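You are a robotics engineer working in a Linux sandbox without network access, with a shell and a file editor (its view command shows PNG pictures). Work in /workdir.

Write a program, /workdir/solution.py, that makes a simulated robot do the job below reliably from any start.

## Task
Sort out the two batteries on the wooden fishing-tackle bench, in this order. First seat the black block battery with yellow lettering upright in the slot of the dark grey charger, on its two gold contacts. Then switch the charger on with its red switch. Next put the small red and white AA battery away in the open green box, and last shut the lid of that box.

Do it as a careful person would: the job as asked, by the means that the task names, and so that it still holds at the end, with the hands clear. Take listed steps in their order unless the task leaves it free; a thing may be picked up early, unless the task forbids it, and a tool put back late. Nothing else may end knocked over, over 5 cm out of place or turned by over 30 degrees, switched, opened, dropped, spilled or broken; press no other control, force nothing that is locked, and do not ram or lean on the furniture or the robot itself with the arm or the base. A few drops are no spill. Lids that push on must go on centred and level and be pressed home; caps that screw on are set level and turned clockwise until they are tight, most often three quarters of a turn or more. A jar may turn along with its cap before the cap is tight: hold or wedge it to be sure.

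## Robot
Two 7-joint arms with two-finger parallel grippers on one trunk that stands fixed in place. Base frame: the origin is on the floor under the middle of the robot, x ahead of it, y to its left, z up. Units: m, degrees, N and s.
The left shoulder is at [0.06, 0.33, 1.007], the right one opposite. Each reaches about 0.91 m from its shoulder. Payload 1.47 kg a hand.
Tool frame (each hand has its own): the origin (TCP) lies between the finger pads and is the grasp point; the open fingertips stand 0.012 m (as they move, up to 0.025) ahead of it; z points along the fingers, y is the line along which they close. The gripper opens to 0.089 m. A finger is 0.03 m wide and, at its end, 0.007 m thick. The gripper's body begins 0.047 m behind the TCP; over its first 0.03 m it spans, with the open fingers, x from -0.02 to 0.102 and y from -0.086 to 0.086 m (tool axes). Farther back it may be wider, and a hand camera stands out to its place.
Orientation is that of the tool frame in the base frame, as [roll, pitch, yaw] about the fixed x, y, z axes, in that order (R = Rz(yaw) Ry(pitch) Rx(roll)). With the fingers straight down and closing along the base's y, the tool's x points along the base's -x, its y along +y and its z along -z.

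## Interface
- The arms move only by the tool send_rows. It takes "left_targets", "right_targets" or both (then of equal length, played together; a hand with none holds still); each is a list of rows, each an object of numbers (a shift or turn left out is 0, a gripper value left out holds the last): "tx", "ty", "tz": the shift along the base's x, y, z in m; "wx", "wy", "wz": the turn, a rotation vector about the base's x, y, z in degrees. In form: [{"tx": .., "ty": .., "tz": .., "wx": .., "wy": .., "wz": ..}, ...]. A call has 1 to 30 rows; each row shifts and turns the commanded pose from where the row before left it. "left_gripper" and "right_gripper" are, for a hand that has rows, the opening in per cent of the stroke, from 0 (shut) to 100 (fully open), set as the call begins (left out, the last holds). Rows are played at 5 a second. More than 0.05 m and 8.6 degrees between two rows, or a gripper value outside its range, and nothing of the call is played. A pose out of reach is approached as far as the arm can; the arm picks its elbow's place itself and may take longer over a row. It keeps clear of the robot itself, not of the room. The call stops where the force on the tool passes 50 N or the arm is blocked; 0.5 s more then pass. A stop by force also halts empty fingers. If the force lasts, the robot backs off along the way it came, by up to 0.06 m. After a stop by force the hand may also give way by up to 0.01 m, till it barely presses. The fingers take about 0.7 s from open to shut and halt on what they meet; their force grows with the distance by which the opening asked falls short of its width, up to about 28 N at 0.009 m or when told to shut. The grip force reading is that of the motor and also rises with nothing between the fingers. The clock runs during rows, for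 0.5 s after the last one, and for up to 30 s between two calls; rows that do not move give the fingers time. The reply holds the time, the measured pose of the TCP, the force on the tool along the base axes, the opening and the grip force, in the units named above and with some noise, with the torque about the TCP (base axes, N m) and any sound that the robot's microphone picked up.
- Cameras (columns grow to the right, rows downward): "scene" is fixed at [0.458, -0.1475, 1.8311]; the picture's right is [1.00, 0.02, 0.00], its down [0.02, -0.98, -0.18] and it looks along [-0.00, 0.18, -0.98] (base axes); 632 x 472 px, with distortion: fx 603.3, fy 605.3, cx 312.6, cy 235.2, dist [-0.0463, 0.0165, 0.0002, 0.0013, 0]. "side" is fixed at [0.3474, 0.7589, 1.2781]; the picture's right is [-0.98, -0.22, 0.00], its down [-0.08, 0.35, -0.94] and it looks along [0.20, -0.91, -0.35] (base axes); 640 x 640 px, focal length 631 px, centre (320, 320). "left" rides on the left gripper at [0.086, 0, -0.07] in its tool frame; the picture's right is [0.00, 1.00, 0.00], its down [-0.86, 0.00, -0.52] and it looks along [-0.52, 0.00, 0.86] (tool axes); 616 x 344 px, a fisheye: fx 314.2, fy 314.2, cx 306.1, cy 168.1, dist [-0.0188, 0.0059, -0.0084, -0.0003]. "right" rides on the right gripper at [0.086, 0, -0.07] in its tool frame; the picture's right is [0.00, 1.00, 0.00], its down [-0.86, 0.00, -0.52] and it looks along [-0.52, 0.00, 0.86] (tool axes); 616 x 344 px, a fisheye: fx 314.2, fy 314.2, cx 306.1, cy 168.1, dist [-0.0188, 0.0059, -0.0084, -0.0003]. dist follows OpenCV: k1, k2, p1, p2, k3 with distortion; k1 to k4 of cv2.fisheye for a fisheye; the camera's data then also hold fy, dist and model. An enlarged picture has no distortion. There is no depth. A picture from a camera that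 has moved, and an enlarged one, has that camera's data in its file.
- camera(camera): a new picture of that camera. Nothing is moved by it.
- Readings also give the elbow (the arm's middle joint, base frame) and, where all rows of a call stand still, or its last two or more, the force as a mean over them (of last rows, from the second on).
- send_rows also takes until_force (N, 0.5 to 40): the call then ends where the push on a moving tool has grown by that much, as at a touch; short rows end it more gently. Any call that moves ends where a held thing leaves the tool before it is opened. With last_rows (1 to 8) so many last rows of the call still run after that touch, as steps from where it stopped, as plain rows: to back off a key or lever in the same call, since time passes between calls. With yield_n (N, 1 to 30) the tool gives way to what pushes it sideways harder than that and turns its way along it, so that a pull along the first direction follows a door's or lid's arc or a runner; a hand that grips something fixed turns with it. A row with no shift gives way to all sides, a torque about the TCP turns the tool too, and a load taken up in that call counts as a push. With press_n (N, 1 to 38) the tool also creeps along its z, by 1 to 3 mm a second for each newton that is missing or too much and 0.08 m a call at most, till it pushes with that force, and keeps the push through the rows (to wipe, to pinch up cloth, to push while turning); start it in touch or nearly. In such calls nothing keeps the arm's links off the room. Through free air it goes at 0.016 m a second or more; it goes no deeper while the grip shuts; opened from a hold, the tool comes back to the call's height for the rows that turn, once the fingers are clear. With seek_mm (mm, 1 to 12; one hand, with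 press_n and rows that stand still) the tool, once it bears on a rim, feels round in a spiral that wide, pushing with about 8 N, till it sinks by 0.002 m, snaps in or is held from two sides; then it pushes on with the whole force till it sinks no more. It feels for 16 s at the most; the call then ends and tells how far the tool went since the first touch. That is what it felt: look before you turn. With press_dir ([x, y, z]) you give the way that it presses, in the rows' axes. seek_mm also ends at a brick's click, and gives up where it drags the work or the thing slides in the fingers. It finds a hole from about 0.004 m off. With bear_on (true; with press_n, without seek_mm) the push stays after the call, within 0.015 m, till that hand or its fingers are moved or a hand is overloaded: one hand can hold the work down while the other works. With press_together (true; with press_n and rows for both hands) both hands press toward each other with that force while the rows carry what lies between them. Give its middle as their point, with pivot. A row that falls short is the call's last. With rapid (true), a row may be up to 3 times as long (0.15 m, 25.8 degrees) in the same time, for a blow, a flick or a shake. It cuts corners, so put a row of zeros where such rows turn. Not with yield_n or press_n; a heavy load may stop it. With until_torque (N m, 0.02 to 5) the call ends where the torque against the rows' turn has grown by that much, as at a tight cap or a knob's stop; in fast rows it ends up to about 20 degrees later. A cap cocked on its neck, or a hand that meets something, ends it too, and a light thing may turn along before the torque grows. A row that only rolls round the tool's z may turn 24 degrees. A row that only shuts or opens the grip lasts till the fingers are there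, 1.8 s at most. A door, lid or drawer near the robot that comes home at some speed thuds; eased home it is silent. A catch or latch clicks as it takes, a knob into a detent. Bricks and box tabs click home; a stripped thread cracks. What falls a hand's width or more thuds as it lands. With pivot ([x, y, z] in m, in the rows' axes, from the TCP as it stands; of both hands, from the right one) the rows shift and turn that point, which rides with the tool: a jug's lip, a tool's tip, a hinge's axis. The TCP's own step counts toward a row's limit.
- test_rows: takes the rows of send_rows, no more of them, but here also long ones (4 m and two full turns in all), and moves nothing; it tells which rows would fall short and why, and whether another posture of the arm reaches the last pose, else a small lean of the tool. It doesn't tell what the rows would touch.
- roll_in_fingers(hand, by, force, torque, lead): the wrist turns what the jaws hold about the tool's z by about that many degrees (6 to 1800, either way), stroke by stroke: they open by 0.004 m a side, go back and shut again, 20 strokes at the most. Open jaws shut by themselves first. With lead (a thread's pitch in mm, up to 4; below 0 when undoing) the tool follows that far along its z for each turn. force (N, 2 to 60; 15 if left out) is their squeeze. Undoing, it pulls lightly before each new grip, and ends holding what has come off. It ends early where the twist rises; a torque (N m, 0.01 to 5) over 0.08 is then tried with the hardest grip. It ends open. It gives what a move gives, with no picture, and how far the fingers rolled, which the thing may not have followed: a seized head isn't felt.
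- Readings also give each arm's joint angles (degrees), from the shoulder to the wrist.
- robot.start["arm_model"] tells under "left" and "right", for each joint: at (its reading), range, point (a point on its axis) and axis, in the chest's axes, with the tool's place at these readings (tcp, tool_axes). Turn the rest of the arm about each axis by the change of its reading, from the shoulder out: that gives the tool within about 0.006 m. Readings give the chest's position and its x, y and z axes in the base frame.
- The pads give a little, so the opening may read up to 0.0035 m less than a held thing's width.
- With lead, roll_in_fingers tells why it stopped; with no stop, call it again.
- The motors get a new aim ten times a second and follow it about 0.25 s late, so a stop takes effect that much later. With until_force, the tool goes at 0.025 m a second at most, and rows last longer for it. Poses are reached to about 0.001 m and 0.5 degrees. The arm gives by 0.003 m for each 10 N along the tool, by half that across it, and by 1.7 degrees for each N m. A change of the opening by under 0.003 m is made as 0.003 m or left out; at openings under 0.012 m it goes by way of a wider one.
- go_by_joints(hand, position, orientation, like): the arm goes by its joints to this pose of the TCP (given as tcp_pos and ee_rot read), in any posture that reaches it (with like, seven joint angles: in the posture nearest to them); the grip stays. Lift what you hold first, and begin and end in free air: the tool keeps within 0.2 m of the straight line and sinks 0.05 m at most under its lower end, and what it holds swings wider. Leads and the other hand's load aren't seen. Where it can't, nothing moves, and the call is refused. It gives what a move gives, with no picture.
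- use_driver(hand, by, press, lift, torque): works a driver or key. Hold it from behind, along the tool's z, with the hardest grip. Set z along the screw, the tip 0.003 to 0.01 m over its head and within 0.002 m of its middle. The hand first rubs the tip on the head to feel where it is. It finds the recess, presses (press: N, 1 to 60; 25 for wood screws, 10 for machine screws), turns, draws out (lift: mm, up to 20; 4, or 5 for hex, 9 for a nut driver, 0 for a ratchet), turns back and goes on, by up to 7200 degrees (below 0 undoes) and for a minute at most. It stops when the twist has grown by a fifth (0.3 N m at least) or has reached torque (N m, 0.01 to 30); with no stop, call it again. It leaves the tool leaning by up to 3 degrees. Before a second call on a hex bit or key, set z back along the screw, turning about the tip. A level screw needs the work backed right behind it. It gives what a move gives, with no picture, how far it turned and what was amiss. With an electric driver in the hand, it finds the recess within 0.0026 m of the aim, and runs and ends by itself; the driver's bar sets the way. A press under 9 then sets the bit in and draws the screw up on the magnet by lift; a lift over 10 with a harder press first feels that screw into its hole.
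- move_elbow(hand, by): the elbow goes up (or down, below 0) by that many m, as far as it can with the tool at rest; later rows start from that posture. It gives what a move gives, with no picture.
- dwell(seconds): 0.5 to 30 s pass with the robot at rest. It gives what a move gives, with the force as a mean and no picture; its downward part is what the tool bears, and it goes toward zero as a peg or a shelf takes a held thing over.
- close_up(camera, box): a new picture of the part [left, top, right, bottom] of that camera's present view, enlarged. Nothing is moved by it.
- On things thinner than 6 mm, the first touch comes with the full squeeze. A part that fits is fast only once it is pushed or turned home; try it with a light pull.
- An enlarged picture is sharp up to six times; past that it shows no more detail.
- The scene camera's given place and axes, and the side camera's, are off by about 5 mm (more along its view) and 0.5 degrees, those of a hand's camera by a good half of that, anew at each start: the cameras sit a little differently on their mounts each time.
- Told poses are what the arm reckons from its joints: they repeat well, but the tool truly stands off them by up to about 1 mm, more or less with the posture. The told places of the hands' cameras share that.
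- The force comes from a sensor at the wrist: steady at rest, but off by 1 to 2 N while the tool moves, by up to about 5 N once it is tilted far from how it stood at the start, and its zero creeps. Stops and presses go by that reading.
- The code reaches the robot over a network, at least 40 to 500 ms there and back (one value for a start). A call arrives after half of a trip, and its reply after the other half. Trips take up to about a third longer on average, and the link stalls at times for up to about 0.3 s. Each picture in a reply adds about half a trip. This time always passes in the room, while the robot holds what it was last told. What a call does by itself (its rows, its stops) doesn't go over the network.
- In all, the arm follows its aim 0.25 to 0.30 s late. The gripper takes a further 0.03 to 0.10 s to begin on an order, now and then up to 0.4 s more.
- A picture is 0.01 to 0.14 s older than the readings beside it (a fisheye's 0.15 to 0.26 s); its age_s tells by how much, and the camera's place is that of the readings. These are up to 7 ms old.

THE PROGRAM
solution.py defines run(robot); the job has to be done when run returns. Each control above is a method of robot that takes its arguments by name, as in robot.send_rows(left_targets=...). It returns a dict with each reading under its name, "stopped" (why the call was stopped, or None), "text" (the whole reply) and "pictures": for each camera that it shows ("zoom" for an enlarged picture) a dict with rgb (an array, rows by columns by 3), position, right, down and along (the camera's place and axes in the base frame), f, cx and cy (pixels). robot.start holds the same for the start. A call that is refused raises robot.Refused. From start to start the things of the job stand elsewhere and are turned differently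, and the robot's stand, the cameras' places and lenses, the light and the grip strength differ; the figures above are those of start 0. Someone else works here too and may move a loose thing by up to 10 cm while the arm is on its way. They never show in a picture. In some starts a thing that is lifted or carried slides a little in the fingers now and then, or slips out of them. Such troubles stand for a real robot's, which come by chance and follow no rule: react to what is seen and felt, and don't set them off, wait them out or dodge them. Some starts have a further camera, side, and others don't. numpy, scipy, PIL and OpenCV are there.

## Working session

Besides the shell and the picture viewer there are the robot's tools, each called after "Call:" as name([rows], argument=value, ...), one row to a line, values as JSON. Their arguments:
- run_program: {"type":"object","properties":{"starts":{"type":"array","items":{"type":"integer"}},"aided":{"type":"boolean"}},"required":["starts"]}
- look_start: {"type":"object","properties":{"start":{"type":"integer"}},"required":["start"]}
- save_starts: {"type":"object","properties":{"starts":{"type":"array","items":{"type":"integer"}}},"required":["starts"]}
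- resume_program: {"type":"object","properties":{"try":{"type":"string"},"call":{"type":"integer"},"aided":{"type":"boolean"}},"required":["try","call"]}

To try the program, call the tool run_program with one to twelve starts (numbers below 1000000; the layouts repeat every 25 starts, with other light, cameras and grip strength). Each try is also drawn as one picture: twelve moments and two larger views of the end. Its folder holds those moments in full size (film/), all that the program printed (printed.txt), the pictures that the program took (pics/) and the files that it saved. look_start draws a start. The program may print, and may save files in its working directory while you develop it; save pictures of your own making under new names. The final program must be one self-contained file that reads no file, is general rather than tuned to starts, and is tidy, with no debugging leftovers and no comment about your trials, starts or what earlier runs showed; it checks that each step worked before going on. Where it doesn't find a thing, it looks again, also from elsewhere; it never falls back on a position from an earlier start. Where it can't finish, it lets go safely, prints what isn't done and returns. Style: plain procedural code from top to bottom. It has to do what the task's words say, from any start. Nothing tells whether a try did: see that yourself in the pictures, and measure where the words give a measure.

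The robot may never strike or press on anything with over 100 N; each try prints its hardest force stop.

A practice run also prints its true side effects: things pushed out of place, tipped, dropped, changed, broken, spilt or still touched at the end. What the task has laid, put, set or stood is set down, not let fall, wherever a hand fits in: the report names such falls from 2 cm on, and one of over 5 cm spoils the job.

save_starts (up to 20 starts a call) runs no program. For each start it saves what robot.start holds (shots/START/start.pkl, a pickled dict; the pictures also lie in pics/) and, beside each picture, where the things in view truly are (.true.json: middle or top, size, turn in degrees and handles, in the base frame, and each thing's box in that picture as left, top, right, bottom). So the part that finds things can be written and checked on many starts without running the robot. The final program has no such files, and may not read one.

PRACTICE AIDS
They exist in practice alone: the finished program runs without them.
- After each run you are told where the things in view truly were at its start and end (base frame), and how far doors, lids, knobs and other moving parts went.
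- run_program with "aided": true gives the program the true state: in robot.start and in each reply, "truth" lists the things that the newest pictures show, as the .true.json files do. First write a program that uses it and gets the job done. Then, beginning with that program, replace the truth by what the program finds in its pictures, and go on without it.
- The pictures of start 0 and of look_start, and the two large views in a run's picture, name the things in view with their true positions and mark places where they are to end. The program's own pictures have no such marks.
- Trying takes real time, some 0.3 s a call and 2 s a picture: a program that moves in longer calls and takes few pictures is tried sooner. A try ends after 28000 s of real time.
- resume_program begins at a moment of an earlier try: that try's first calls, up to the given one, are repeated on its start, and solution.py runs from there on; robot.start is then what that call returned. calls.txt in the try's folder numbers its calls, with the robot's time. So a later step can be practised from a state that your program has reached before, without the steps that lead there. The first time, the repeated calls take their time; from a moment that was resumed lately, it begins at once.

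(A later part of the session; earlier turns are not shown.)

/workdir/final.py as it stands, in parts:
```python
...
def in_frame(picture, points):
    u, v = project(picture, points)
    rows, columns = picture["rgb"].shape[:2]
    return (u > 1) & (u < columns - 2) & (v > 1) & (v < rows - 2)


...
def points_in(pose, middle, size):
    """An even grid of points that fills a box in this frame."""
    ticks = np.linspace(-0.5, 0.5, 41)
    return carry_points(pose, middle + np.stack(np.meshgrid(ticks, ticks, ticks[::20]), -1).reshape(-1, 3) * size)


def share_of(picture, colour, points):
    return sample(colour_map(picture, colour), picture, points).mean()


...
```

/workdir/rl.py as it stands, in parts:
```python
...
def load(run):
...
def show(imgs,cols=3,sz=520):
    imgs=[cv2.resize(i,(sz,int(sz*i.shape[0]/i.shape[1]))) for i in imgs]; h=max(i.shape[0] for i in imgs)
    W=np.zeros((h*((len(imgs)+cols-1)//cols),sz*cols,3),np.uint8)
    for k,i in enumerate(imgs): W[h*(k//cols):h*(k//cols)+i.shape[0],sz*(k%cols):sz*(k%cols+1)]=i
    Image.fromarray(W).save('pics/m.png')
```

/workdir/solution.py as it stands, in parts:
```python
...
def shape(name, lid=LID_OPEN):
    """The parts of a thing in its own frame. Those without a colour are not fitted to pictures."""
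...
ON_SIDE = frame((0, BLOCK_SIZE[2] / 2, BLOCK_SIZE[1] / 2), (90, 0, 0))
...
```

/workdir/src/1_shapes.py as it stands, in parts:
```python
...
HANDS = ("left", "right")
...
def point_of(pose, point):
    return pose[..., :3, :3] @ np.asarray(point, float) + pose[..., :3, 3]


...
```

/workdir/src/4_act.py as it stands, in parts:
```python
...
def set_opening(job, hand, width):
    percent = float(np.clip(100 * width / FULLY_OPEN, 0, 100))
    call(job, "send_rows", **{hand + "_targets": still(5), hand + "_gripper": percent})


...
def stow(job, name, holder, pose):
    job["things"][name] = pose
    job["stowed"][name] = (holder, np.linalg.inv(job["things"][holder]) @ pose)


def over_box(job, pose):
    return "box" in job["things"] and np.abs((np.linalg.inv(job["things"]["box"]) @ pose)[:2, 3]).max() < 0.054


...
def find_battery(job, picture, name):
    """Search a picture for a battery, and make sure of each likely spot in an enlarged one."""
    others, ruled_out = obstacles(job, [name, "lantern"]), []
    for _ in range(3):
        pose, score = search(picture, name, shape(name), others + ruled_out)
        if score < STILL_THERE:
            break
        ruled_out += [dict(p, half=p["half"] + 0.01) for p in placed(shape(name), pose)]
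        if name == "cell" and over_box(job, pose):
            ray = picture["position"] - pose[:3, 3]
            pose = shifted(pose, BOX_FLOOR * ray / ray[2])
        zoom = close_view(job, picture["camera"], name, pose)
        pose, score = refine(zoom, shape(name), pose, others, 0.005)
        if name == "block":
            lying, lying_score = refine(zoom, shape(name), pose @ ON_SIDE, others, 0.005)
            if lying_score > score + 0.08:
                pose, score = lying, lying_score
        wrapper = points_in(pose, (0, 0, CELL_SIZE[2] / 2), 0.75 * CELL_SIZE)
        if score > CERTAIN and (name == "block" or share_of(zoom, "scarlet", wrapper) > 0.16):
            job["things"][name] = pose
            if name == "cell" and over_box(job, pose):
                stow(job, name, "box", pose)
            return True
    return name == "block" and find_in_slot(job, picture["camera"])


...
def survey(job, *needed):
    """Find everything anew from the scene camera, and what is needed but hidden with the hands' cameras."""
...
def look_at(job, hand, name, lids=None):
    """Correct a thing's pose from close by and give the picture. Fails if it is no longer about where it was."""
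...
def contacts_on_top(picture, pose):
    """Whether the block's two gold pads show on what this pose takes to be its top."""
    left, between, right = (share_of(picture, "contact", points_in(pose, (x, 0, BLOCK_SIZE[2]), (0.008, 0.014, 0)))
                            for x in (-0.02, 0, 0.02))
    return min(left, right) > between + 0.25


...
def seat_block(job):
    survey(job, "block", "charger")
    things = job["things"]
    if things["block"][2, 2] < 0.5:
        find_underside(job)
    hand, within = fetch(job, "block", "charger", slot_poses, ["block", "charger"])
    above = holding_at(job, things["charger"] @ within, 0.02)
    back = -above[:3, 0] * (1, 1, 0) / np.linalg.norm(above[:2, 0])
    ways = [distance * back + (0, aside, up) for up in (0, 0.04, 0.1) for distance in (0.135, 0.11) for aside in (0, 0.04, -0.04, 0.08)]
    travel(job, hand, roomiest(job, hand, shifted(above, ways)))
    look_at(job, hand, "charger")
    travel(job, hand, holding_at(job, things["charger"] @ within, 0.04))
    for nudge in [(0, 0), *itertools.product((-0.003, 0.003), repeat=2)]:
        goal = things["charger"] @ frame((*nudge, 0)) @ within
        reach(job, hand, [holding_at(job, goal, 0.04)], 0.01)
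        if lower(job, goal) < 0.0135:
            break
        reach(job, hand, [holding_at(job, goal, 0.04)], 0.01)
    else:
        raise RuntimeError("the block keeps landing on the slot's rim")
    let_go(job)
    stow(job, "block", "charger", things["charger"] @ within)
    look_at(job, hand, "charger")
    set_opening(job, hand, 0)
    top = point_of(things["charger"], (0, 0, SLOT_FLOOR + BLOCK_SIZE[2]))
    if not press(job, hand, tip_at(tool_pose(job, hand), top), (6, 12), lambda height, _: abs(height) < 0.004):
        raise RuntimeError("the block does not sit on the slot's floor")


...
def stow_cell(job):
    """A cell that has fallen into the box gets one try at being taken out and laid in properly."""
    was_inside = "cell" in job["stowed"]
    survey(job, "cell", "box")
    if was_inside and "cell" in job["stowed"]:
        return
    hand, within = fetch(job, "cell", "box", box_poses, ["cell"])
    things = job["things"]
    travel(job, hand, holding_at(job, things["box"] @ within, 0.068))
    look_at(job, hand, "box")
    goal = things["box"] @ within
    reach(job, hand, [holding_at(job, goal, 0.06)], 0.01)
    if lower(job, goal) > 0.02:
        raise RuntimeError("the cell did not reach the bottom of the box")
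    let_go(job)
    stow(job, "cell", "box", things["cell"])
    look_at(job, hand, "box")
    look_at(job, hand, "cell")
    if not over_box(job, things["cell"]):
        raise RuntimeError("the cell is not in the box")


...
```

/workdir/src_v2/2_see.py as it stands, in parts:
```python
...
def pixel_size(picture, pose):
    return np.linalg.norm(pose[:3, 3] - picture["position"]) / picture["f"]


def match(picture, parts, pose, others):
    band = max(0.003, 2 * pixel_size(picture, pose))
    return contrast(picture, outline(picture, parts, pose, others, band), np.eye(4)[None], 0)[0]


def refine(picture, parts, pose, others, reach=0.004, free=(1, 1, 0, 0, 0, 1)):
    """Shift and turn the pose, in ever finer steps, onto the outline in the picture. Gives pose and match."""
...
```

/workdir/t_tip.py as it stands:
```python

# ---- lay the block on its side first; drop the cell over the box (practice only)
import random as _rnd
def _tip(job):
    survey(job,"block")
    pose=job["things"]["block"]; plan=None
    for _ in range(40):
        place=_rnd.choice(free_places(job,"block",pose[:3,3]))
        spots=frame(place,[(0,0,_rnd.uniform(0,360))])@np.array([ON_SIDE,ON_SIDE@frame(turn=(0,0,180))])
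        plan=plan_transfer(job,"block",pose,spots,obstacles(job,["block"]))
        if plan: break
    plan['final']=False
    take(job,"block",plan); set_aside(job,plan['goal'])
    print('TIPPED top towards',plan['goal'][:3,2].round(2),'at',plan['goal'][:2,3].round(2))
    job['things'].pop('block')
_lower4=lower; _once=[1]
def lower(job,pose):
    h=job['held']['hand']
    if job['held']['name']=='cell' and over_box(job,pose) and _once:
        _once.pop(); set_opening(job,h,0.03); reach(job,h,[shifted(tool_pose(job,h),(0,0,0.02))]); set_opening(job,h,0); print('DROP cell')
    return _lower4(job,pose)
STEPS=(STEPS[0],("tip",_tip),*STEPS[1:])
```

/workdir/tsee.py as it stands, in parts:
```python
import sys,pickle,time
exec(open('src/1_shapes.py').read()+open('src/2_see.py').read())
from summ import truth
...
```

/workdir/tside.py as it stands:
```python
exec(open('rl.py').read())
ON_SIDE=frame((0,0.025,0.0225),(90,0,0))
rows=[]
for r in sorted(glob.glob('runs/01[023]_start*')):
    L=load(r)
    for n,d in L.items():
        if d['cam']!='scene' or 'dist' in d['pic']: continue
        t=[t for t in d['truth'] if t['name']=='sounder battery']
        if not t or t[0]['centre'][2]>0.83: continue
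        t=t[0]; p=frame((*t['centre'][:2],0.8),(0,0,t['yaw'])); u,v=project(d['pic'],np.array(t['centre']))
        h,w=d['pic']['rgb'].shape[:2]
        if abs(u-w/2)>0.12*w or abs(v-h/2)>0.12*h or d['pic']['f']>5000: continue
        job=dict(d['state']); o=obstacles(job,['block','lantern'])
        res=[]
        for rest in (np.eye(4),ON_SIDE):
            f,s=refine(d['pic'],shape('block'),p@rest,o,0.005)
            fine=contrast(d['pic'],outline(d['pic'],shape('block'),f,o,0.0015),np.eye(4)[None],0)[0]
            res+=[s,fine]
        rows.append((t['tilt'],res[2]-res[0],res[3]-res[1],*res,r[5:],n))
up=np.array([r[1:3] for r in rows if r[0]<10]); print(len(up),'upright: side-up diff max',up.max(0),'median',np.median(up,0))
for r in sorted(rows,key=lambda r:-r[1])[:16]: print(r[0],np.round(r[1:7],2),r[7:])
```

```bash
cd /workdir; for s in 120 121 122; do echo == $s; sed -n '/TIPPED/,$p' runs/014_start$s/log.txt | grep -v -E "TOUCH|press height" | cut -c1-175; done
```

```text
== 120
TIPPED top towards [-0.96  0.29  0.  ] at [0.56 0.  ]
[39] look r block 0.94 err [23.1 -7.4] -0.1 
[39] contacts False [0.0, 0.0, 0.0]
[41] take block right final room 0.021 w 0.07 slant 0 [  0.52   0.02   0.83  -7.36 -23.89 162.89] -> [  0.76   0.15   0.87  -0.27 -65.    -0.24] err [23.1 -7.4] -0.1
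[45] look r block 0.98 err [24.4 -7.4] -0.1 
[47] look r block 1.00 err [23.8 -7.4] 0.0 
Setback while trying to seat the block battery in the charger: the block is not where it was
[56] look r block 0.97 err [22.8 -8.7] 0.1 
[56] contacts False [0.0, 0.0, 0.0]
[57] take block right final room 0.021 w 0.07 slant 0 [  0.46   0.04   0.83  -8.1  -23.65 161.1 ] -> [  0.76   0.15   0.87  -0.32 -65.    -0.29] err [22.8 -8.7] 0.1
[60] look r block 0.97 err [24.  -9.1] -0.1 
[62] look r block 0.96 err [24.2 -8.5] 0.5 
[64] look r block 0.94 err [24.  -8.4] -0.7 
[67] HELD off [-0.7 -0.  -0.5] tilt 90
[67] lifted t=158.7 28.4
[70] look r charger 0.99 err [1.8 1.7] 0.1 
[75] lower 0.0
[78] look r charger 0.38 err [1.2 1.2] 0.1 
Setback while trying to seat the block battery in the charger: the charger is not where it was
[87] find scene block [0.61, 0.46, 0.43] 0.98 err [-1.4 -5.4] -0.6 ['block']
[88] take block left STAGE room 0.011 w 0.07 slant 0 [  0.77   0.15   0.88  -0.28 -25.    -0.64] -> [  0.54   0.03   0.84 -25.     0.   -90.  ] err [-1.4 -5.4] -0.6
[91] look l charger 0.96 err [-1.6 -0.9] 0.1 
[93] look l charger 0.96 err [-1.1 -0.3] 0.6 
[97] HELD off [ 3.6  0.4 -0.5] tilt 0
[97] lifted t=244.1 28.3
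[99] HELD off [-0.3 -3.3 -0.4] tilt 0
[101] lower 0.0002
[108] take block left final room 0.030 w 0.07 slant 0 [  0.54   0.03   0.84 -30.     0.34 -90.66] -> [  0.77   0.15   0.88  -0.17 -30.    -0.32] err [-0.3 -2.2] -0.7
[111] look l block 0.95 err [-0.2  1.1] -0.0 
[113] look l block 0.95 err [-0.5  0.2] -0.2 
[115] look l block 0.90 err [ 0.4 -0.3] -0.1 
[118] lifted t=288.1 28.0
[120] look l charger 0.98 err [-2.2 -0.5] -0.0 
[125] lower 0.0002
[128] look l charger 0.96 err [-1.2 -1.4] -0.1 
[142] look l charger 0.96 err [-1.5 -0.6] 0.2 
[147]    l [0.7122, 0.1142, 0.861] F [-0.2, -0.2, 6.6] w 0.0  click  t=353.5 
[153] look l charger 0.95 err [-1.3 -0.1] 0.5 
[158] take cell left final room 0.016 w 0.0142 slant 0 [  0.64   0.3    0.83  -0.     0.   -59.09] -> [   0.46   -0.18    0.83    0.      0.   -147.89] err [ 1.4 -2.8] -1.1
[161] look l cell 0.98 err [-2.5  2.4] 0.2 
[163] look l cell 0.82 err [-3.8  3.3] 1.8 
[167] HELD off [ 3.3 -4.6 -0.9] tilt 1
[167] lifted t=392.0 28.1
[170] HELD off [-4.8 -2.7 -0.1] tilt 2
[170] look l box 0.74 err [-1.5  1.8] 1.3 lid 100
DROP cell
[175] HELD off [ -7.7   1.2 -80.5] tilt 64
Setback while trying to put the AA battery in the box: the cell is not in the fingers as it should be
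[176] HELD off [ -7.7   1.2 -80.5] tilt 64
[183] find scene cell [0.91] 0.95 err [-1.9 -1.5] 0.0 ['block', 'cell']
[183] take cell left STAGE room 0.004 w 0.0142 slant 0 [   0.46   -0.18    0.83    0.      0.   -147.98] -> [  0.54   0.03   0.83  -0.     0.   -40.  ] err [-1.9 -1.5] 0.0
[186] look l box 0.71 err [-3.1  1.8] 2.7 lid 100
[188] look l box 0.62 err [ 1.4 -1.4] 0.5 lid 100
[192] HELD off [-0.1  0.3 -0.3] tilt 56
[192] lifted t=450.1 27.5
[195] HELD off [ 0.4  0.1 -0.5] tilt 56
[197] lower 0.0008
[204] take cell left final room 0.016 w 0.0142 slant 0 [  0.54   0.02   0.83  -0.     0.   -40.12] -> [   0.46   -0.18    0.83    0.      0.   -147.89] err [-0.9 -2.5] -0.1
[207] look l cell 1.00 err [-4.1  2. ] 0.1 
[209] look l cell 0.98 err [-3.6  1.1] 0.4 
[213] HELD off [ 2.5 -2.6 -0. ] tilt 83
[213] lifted t=497.5 27.6
[215] HELD off [-3.  -1.5  0.2] tilt 83
[215] look l box 0.71 err [-1.5  1.6] 1.2 lid 100
[217] HELD off [-3.6 -2.4 -0.1] tilt 83
[219] lower 0.0004
[222] look l box 0.72 err [-1.9  1.1] 1.3 lid 100
[223] look l cell 0.87 err [-1.8 -1.8] 0.1 
[231] look r box 0.81 err [ 4.8 -1.3] -0.8 lid 100
[235]    r [0.4179, -0.1727, 0.9244] F [-0.2, -0.7, -1.2] w 0.0504  thud  t=553.3 
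[237] look r box 0.93 err [ 1.6 -0.6] -0.6 lid 0
All done.
cpu 98
== 121
TIPPED top towards [ 0.02 -1.    0.  ] at [0.46 0.19]
[35] take block left final room 0.030 w 0.07 slant 0 [  0.46   0.17   0.84 -30.    -0.4  -89.24] -> [  0.76   0.15   0.88  -0.13 -30.    -0.24] err [-0.8  0.7] -0.2
[38] look l block 0.95 err [0.5 1.7] 0.2 
[40] look l block 0.99 err [1.6 1.1] 0.1 
[42] look l block 0.97 err [-1.6  0.8] 0.7 
[45] HELD off [-0.6 -0.7 -2.7] tilt 90
[45] lifted t=108.0 28.2
[47] HELD off [ 0.9 -0.2 -3.1] tilt 90
[47] look l charger 0.99 err [1.2 1.8] -0.1 
[50] HELD off [ 0.6 -0.1 -3. ] tilt 90
[51] lower 0.0171
[54] HELD off [ 0.5 -0.8 -4.1] tilt 90
[55] lower 0.0167
[58] HELD off [-0.1 -0.6 -3. ] tilt 90
[59] lower 0.0167
[62] HELD off [-0.1 -0.9 -3.1] tilt 90
[63] lower 0.0167
[66] HELD off [ 0.1 -0.4 -3.9] tilt 90
[67] lower 0.0165
Setback while trying to seat the block battery in the charger: the block keeps landing on the slot's rim
[69] HELD off [ 0.1 -1.  -3.6] tilt 90
[73] HELD off [-0.1  0.  -2.8] tilt 90
[75] lower 0.0009
[84] look l block 0.81 err [-24.    2.3] -0.5 
[84] contacts False [0.0, 0.0, 0.0]
[85] take block left STAGE room 0.006 w 0.07 slant 0 [ 0.56  0.03  0.83 -0.22 28.    0.45] -> [  0.64  -0.04   0.84 -62.     0.   -90.  ] err [-24.    2.3] -0.5
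[88] look l block 0.63 err [-24.1   2.3] -0.5 
[90] look l block 0.20 err [-22.2 -42.2] 8.7 
Setback while trying to seat the block battery in the charger: the block is not where it was
[98] look l block 0.84 err [-24.    3.1] -0.1 
[98] contacts False [0.0, 0.0, 0.0]
[99] take block left STAGE room 0.006 w 0.07 slant 0 [ 0.54  0.08  0.83  0.03 28.   -0.06] -> [   0.62   -0.02    0.84  -58.26   21.21 -110.  ] err [-24.    3.1] -0.1
[102] look l block 0.69 err [-24.1   3.2] 0.1 
[104] look l block 0.51 err [-24.7   3.8] -1.0 
[106] look l block 0.44 err [-26.6   1.4] 1.8 
[109] HELD off [-0.3 -1.1 -0.4] tilt 90
[109] lifted t=311.4 27.5
[111] HELD off [-1.3 -2.6 -1.3] tilt 5
[113] lower 0.0034
[120] take block left final room 0.030 w 0.07 slant 0 [   0.62   -0.03    0.84  -28.29    9.98 -109.42] -> [  0.76   0.15   0.88  -0.09 -30.    -0.17] err [-2.   0.3] -0.4
[123] look l block 0.99 err [1.1 1.6] -0.3 
[125] look l block 0.98 err [1.3 1.7] -0.2 
[127] look l block 0.97 err [1.4 1.4] -0.3 
[130] lifted t=364.3 27.7
[132] look l charger 0.99 err [1.  1.9] 0.1 
[135] HELD off [ 0.8  0.2 -8.2] tilt 3
[136] lower 0.01
[139] look l charger 0.98 err [0.8 2.6] 0.2 
[153] look l charger 1.00 err [0.8 2.8] 0.1 
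[163] look l charger 1.00 err [0.9 2.5] 0.1 
[168] take cell left final room 0.016 w 0.0142 slant 0 [ 0.63  0.17  0.83 -0.   -0.   24.42] -> [   0.47   -0.21    0.83    0.      0.   -159.66] err [0.7 0.9] 0.4
[171] look l cell 0.99 err [-1.5  2.1] -0.1 
[173] look l cell 0.92 err [-3.7  0.9] -0.7 
[177] HELD off [ 3.6  1.3 -0.5] tilt 2
[177] lifted t=483.7 27.8
[180] HELD off [-5.9 -1.8 -0.8] tilt 0
[180] look l box 0.97 err [-1.3  0.8] 1.0 lid 100
DROP cell
[185] HELD off [ -6.1  -3.6 -80.1] tilt 1
Setback while trying to put the AA battery in the box: the cell is not in the fingers as it should be
[186] HELD off [ -6.1  -3.6 -80.1] tilt 1
[194] find scene cell [0.96] 0.89 err [-7.2 -0.1] -0.8 ['block', 'cell']
[194] take cell left STAGE room 0.008 w 0.0142 slant 0 [   0.45   -0.21    0.83    0.      0.   -158.77] -> [  0.54   0.03   0.83  -0.     0.   -40.  ] err [-7.2 -0.1] -0.8
[197] look l box 0.92 err [-0.1  0.3] 0.3 lid 100
[199] look l box 0.72 err [0.2 1.9] 0.5 lid 100
[203] HELD off [4.9 2.  0.1] tilt 1
[203] lifted t=554.6 27.8
[206] HELD off [-5.7  3.6 -0.3] tilt 0
[208] lower 0.0009
[214] take cell left final room 0.016 w 0.0142 slant 0 [  0.54   0.04   0.83  -0.     0.   -39.42] -> [   0.46   -0.21    0.83    0.      0.   -160.58] err [-2.7  1.3] 0.6
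[217] look l cell 0.97 err [-0.9  3.5] 0.1 
[219] look l cell 1.00 err [-2.5  4.7] 0.9 
[223] HELD off [ 3.5 -3.9 -0.5] tilt 39
[223] lifted t=607.7 28.1
[226] HELD off [-5.4 -2.7 -0.4] tilt 39
[226] look l box 0.89 err [-0.8  1. ] 1.0 lid 100
[228] HELD off [-5.8 -2.9 -0.6] tilt 39
[230] lower 0.0007
[233] look l box 0.84 err [-0.9  0.7] 0.8 lid 100
[234] look l cell 0.91 err [-4.2 -2. ] 0.1 
[242] look r box 0.86 err [2.1 4. ] 0.1 lid 100
[246]    r [0.4114, -0.1899, 0.9238] F [-0.2, -0.1, 0.4] w 0.0499  thud  t=675.4 
[248] look r box 0.94 err [1.5 0.4] -0.1 lid 0
All done.
cpu 129
== 122
TIPPED top towards [-0.64  0.76  0.  ] at [ 0.48 -0.03]
[40] look l block 0.88 err [-16.2  19.3] 0.2 
[40] contacts True [1.0, 0.0, 1.0]
[41] take block right final room 0.021 w 0.07 slant 0 [  0.45   0.     0.83 -19.1  -16.14 130.2 ] -> [  0.76   0.15   0.87  -0.29 -65.    -0.26] err [ 16.1 -18.9] 0.2
[44] look r block 0.96 err [ 17.6 -19.8] 0.4 
[46] look r block 0.96 err [ 18.1 -19.7] 0.9 
Setback while trying to seat the block battery in the charger: the block is not where it was
[51] find scene block [0.69] 0.78 err [2.  1.3] 5.3 []
[52] take block left final room 0.014 w 0.07 slant 0 [  0.42  -0.05   0.84 -10.55 -10.66 -44.7 ] -> [  0.77   0.15   0.87  -0.04 -15.    -0.17] err [2.  1.3] 5.3
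[55] look l block 0.84 err [ 0.3 -0.2] 1.0 
[57] look l block 0.91 err [ 0.3 -1.2] -0.5 
[59] look l block 0.75 err [ 3.8 -0.5] -0.6 
[62] HELD off [-0.6  1.4 -2.3] tilt 90
[62] lifted t=144.4 27.7
[63]    l [0.5299, 0.0507, 0.8868] F [0.7, 0.2, 0.5] w 0.016   SLIP in row 8  t=147.5 
Setback while trying to seat the block battery in the charger: the left hand was held up: stopped in row 8 (left hand): the held thing left the tool; the commanded pose is now
[64] HELD off [-46.3 -36.  -47. ] tilt 90
[72] take block left final room 0.030 w 0.07 slant 0 [  0.48   0.02   0.84  -8.96 -12.03 -36.68] -> [  0.77   0.15   0.87  -0.06 -15.    -0.23] err [0.9 2.1] 0.3
[75] look l block 0.99 err [1.  1.2] 0.2 
[77] look l block 0.95 err [2.5 0.3] -0.0 
[79] look l block 0.77 err [ 1.3 -3. ] 0.4 
[82] HELD off [-0.7  0.5 -3.1] tilt 90
[82] lifted t=181.6 27.9
[84] HELD off [  0.2   0.1 -17. ] tilt 95
[84] look l charger 1.00 err [0.2 0.6] -0.1 
[87] HELD off [ -0.4   0.3 -17.5] tilt 95
[88] lower 0.0288
[91] HELD off [  0.2   0.6 -17.5] tilt 95
[92] lower 0.017
[95] HELD off [  0.7  -0.1 -17.9] tilt 95
[96] lower 0.0169
[99] HELD off [  0.4   0.1 -17.8] tilt 95
[100] lower 0.029
[103] HELD off [ -0.2   0.1 -17.5] tilt 95
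[104] lower 0.029
Setback while trying to seat the block battery in the charger: the block keeps landing on the slot's rim
[106] HELD off [ -0.3   0.3 -17.2] tilt 95
[110] HELD off [  0.6   0.6 -17.9] tilt 96
[111] lower 0.0172
[119] look r block 0.87 err [-24.6  -2.3] -0.3 
[119] contacts True [1.0, 0.0, 1.0]
[120] take block right final room 0.011 w 0.07 slant 0 [  0.6   -0.01   0.83  -0.11 -25.   179.74] -> [  0.76   0.15   0.87  -0.37 -65.    -0.33] err [25.4 -2.5] -0.3
[124] look r block 0.92 err [26.   0.7] 0.2 
[126] look r block 0.91 err [26.1  0.7] 0.1 
[128] look r block 0.92 err [27.   0.4] 0.0 
[131] HELD off [-0.5  0.3 -0.7] tilt 90
[131] lifted t=274.7 27.7
[133] look r charger 0.99 err [ 0.4 -1.9] -0.0 
[138] lower -0.0004
[141] look r charger 0.31 err [-0.4 -1.9] -0.4 
Setback while trying to seat the block battery in the charger: the charger is not where it was
[150] find scene block [0.58, 0.5, 0.41] 0.97 err [-2.5  2.4] -0.3 ['block']
[151] take block left STAGE room 0.011 w 0.07 slant 0 [  0.77   0.15   0.88  -0.14 -25.    -0.33] -> [  0.62  -0.01   0.84 -23.49  -8.55 -70.  ] err [-2.5  2.4] -0.3
[154] look l charger 0.98 err [0.3 0.8] -0.1 
[156] look l charger 0.98 err [0.3 1.1] -0.1 
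[160] lifted t=362.9 27.5
[162] HELD off [ 0.5 -0.9 -5.7] tilt 1
[164] lower 0.0061
[169] find scene block [0.96] 0.69 err [1.  0.7] -0.3 []
[170] take block left final room 0.030 w 0.07 slant 0 [  0.62  -0.01   0.84 -28.25 -10.09 -70.35] -> [  0.76   0.15   0.88  -0.14 -30.    -0.27] err [1.  0.7] -0.3
[173] look l block 0.98 err [0.5 0.3] -0.2 
[175] look l block 0.97 err [ 0.9 -0. ] -0.3 
[177] look l block 0.96 err [ 1.3 -0. ] -0.8 
[180] lifted t=406.9 27.8
[182] look l charger 1.00 err [-0.1  1. ] -0.3 
[187] lower -0.0003
[190] look l charger 0.98 err [-0.1  0.8] -0.2 
[204] look l charger 1.00 err [-0.2  1.2] -0.2 
[214] look l charger 1.00 err [-0.   1.1] -0.2 
[219] take cell right final room 0.016 w 0.0142 slant 0 [ 0.55  0.11  0.83 -0.   -0.   68.97] -> [ 0.53 -0.19  0.83 -0.    0.   -5.48] err [0.3 0.9] -0.0
[222] look r cell 0.99 err [ 0.4 -3.9] 0.2 
[224] look r cell 0.98 err [-0.6 -5.6] -0.1 
[228] HELD off [ 1.5  5.  -0. ] tilt 4
[228] lifted t=518.3 27.8
[230] HELD off [ 5.7 -0.2 -0.1] tilt 4
[230] look r box 0.97 err [-0.9 -1.6] -1.1 lid 100
DROP cell
[235] HELD off [  5.8  -2.2 -79.8] tilt 5
Setback while trying to put the AA battery in the box: the cell is not in the fingers as it should be
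[236] HELD off [  5.8  -2.2 -79.8] tilt 5
[243] find scene cell [0.9] 0.98 err [0.5 2.8] 0.5 ['block', 'cell']
[243] take cell right STAGE room 0.009 w 0.0142 slant 0 [ 0.53 -0.2   0.83 -0.    0.   -5.54] -> [ 0.54  0.03  0.83 -0.   -0.   40.  ] err [0.5 2.8] 0.5
[246] look r box 0.95 err [-1.1 -1.7] -0.8 lid 100
[248] look r box 0.64 err [-1.3 -1.1] -0.1 lid 100
[252] HELD off [ 3.7 -0.1  0.4] tilt 5
[252] lifted t=572.8 28.0
[254] HELD off [3.1 2.1 0.2] tilt 5
[256] lower -0.0001
[262] take cell right final room 0.016 w 0.0142 slant 0 [ 0.54  0.04  0.83 -0.   -0.   39.88] -> [ 0.53 -0.19  0.83 -0.    0.   -5.47] err [0.3 0.6] -0.1
[265] look r cell 1.00 err [-0.8 -3.8] -0.3 
[267] look r cell 0.98 err [-2.3 -4.6] -0.9 
[271] HELD off [4.2 2.6 0.1] tilt 38
[271] lifted t=618.4 27.7
[273] HELD off [ 4.4 -0.1 -0.1] tilt 38
[273] look r box 0.97 err [-0.8 -1. ] -0.9 lid 100
[275] HELD off [ 5.   0.  -0.4] tilt 38
[277] lower 0.0002
[280] look r box 0.94 err [-1.3 -1.3] -0.8 lid 100
[281] look r cell 0.99 err [ 7.8 -2.5] 0.7 
[289] look r box 0.83 err [0.4 2.4] -1.3 lid 100
[292]    r [0.559, -0.1599, 0.884] F [0.3, -0.4, -0.4] w 0.0504  thud  t=669.7 
[295] look r box 0.95 err [ 1.1 -0.7] 1.2 lid 0
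All done.
cpu 111
```

```bash
cd /workdir; sed -n '/TIPPED/,$p' runs/014_start120/log.txt | head -12 | cut -c1-175; sed -n '44,54p' runs/014_start120/calls.txt | cut -c1-200; cat > tb.py <<'E'
exec(open('rl.py').read())
ims=[]
for r,lo,hi in (('120',39,52),('121',84,94),('122',40,52)):
    L=load('runs/014_start'+r)
    ks=[n for n in L if lo<=n<=hi][:5]; print(r,ks,[[ (t['centre'],t['tilt']) for t in L[n]['truth'] if t['name']=='sounder battery'] for n in ks])
    ims+=[L[n]['pic']['rgb'] for n in ks]
show(ims,cols=5,sz=310)
E
python tb.py
```

```text
TIPPED top towards [-0.96  0.29  0.  ] at [0.56 0.  ]
[39] look r block 0.94 err [23.1 -7.4] -0.1 
[39] contacts False [0.0, 0.0, 0.0]
[41] take block right final room 0.021 w 0.07 slant 0 [  0.52   0.02   0.83  -7.36 -23.89 162.89] -> [  0.76   0.15   0.87  -0.27 -65.    -0.24] err [23.1 -7.4] -0.1
[45] look r block 0.98 err [24.4 -7.4] -0.1 
[47] look r block 1.00 err [23.8 -7.4] 0.0 
Setback while trying to seat the block battery in the charger: the block is not where it was
[56] look r block 0.97 err [22.8 -8.7] 0.1 
[56] contacts False [0.0, 0.0, 0.0]
[57] take block right final room 0.021 w 0.07 slant 0 [  0.46   0.04   0.83  -8.1  -23.65 161.1 ] -> [  0.76   0.15   0.87  -0.32 -65.    -0.29] err [22.8 -8.7] 0.1
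[60] look r block 0.97 err [24.  -9.1] -0.1 
[62] look r block 0.96 err [24.2 -8.5] 0.5 
44 109.8 s send_rows
45 110.0 s close_up
46 113.0 s send_rows
47 113.2 s close_up
48 115.5 s send_rows
49 115.6 s camera
50 122.7 s send_rows
51 124.0 s send_rows
52 124.1 s camera
53 126.8 s close_up
54 127.3 s close_up
120 [39, 45, 47, 49, 52] [[([0.539, 0.011, 0.822], 90)], [([0.539, 0.011, 0.822], 90)], [([0.477, 0.036, 0.822], 90)], [([0.477, 0.036, 0.822], 90)], [([0.477, 0.036, 0.822], 90)]]
121 [84, 88, 90, 92, 94] [[([0.541, 0.03, 0.822], 90)], [([0.541, 0.03, 0.822], 90)], [([0.521, 0.077, 0.822], 90)], [([0.521, 0.077, 0.822], 90)], [([0.521, 0.077, 0.822], 90)]]
122 [40, 44, 46, 48, 50] [[([0.461, -0.01, 0.822], 90)], [([0.461, -0.01, 0.822], 90)], [([0.42, -0.057, 0.822], 90)], [([0.42, -0.057, 0.822], 90)], [([0.42, -0.057, 0.822], 90)]]
```

View /workdir/pics/m.png

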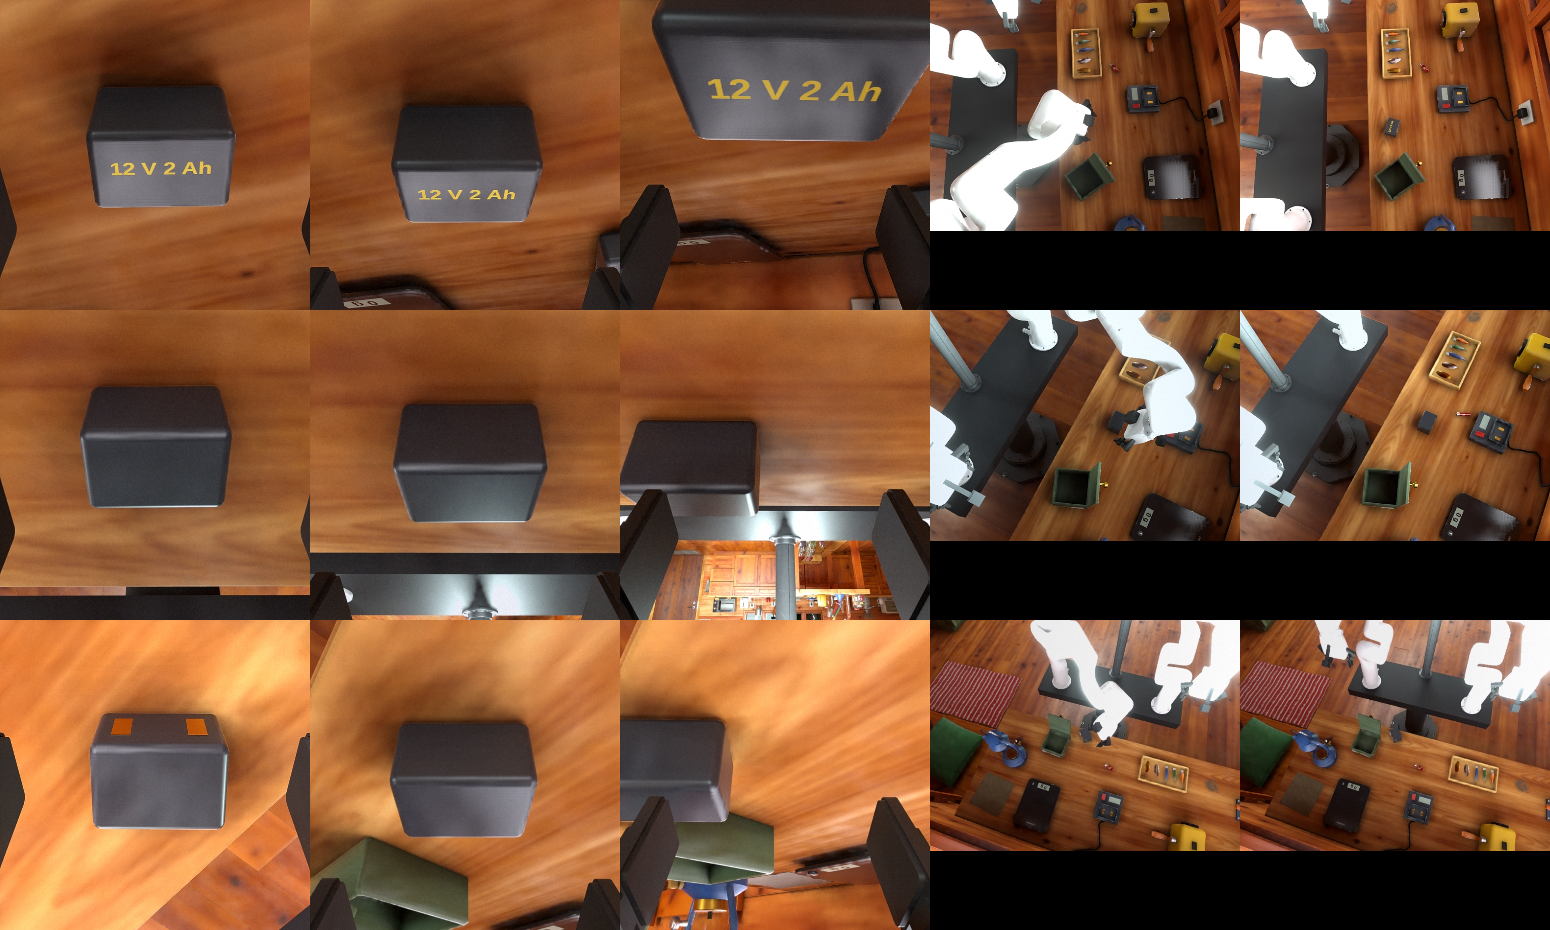

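```bash
cd /workdir; export OMP_NUM_THREADS=1 OPENBLAS_NUM_THREADS=1; python - <<'E'
def sub(f,a,b):
    s=open(f).read(); assert s.count(a)==1,(f,a); open(f,'w').write(s.replace(a,b))
sub('src/4_act.py','''    """A cell that has fallen into the box gets one try at being taken out and laid in properly."""
    was_inside = "cell" in job["stowed"]
    survey(job, "cell", "box")
    if was_inside and "cell" in job["stowed"]:
''','''    survey(job, "cell", "box")
    if "cell" in job["stowed"]:
''')
sub('src/4_act.py','''    stow(job, "cell", "box", things["cell"])
    look_at(job, hand, "box")
    look_at(job, hand, "cell")
    if not over_box(job, things["cell"]):
        raise RuntimeError("the cell is not in the box")
''','''    look_at(job, hand, "box")
    look_at(job, hand, "cell")
    if not over_box(job, things["cell"]):
        raise RuntimeError("the cell is not in the box")
    stow(job, "cell", "box", things["cell"])
''')
sub('src/4_act.py','''    look_at(job, hand, "charger")
    set_opening(job, hand, 0)
''','''    if contacts_on_top(look_at(job, hand, "charger"), things["block"]):
        raise RuntimeError("the block is upside down")
    set_opening(job, hand, 0)
''')
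E
sed -i 's/runs\/01\[023\]_start/runs\/014_start/; s/\[:16\]/[:24]/' tside.py; python tside.py
cat > ttop.py <<'E'
exec(open('rl.py').read())
out=[]
for r in sorted(glob.glob('runs/01[0234]_start*')):
    L=load(r)
    for n,d in L.items():
        st=d['state']
        if d['cam'] in HANDS and 'dist' not in d['pic'] and 'block' in st['stowed'] and 'charger' in st['things']:
            p=st['things']['block']
            if not in_frame(d['pic'],point_of(p,(0,0,0.05))): continue
            a,b,c=(share_of(d['pic'],'contact',points_in(p,(x,0,0.05),(0.008,0.014,0))) for x in(-0.02,0,0.02))
            out.append((min(a,c)-b,r[5:],n))
print(len(out),sorted(out)[-5:])
E
python ttop.py
```

```text
11 upright: side-up diff max [-0.036  -0.1383] median [-0.1869 -0.2362]
90 [0.32 0.31 0.53 0.51 0.85 0.81] ('014_start121', 95)
90 [0.3  0.32 0.7  0.68 1.   0.99] ('014_start120', 53)
90 [0.3  0.3  0.7  0.69 1.   0.99] ('014_start120', 35)
90 [0.18 0.32 0.67 0.49 0.86 0.81] ('014_start121', 81)
90 [0.13 0.17 0.86 0.74 0.98 0.91] ('014_start122', 116)
90 [0.08 0.14 0.91 0.84 0.99 0.98] ('014_start122', 37)
90 [0.07 0.16 0.71 0.6  0.78 0.76] ('014_start122', 51)
90 [0.03 0.17 0.97 0.79 0.99 0.96] ('014_start122', 71)
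90 [-0.01  0.01  0.91  0.87  0.9   0.88] ('014_start121', 34)
0 [-0.04 -0.17  1.    0.99  0.96  0.82] ('014_start121', 119)
0 [-0.12 -0.24  1.    0.94  0.88  0.7 ] ('014_start122', 10)
0 [-0.13 -0.23  1.    0.95  0.87  0.72] ('014_start122', 13)
0 [-0.14 -0.15  0.85  0.81  0.7   0.67] ('014_start121', 10)
0 [-0.14 -0.14  0.85  0.82  0.7   0.68] ('014_start121', 13)
0 [-0.19 -0.21  0.99  0.98  0.81  0.78] ('014_start120', 107)
0 [-0.28 -0.27  0.97  0.95  0.69  0.68] ('014_start122', 169)
0 [-0.29 -0.26  0.92  0.89  0.63  0.63] ('014_start124', 13)
0 [-0.29 -0.26  0.92  0.88  0.63  0.63] ('014_start124', 10)
0 [-0.31 -0.3   1.    0.99  0.69  0.68] ('014_start120', 13)
0 [-0.31 -0.31  1.    0.99  0.69  0.68] ('014_start120', 10)
128 [(np.float32(0.0), '014_start122', 154), (np.float32(0.0), '014_start122', 156), (np.float32(0.0), '014_start122', 190), (np.float32(0.0), '014_start122', 204), (np.float32(0.0), '014_start122', 214)]
```

```bash
cd /workdir; export OMP_NUM_THREADS=1 OPENBLAS_NUM_THREADS=1; python - <<'E'
def sub(f,a,b):
    s=open(f).read(); assert s.count(a)==1,(f,a); open(f,'w').write(s.replace(a,b))
sub('src/2_see.py','''def match(picture, parts, pose, others):
    band = max(0.003, 2 * pixel_size(picture, pose))
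''','''def match(picture, parts, pose, others, tolerance=0.003):
    band = max(tolerance, 2 * pixel_size(picture, pose))
''')
sub('src/4_act.py','''            lying, lying_score = refine(zoom, shape(name), pose @ ON_SIDE, others, 0.005)
            if lying_score > score + 0.08:
                pose, score = lying, lying_score
''','''            fallen = refine(zoom, shape(name), pose @ ON_SIDE, others, 0.005)
            standing, lying = (match(zoom, shape(name), rest, others, 0.0015) for rest in (pose, fallen[0]))
            if lying > standing + 0.06:
                pose, score = fallen
''')
sub('t_tip.py',"    plan['final']=False\n","    if not plan: return\n    plan['final']=False\n")
s=open('t_tip.py').read(); a=s.index('_lower4=lower'); b=s.index('STEPS='); open('t_tip.py','w').write(s[:a]+s[b:])
E
sh mk.sh; cat t_tip.py >> solution.py; python -c "import solution"
```

```text
(no output)
```

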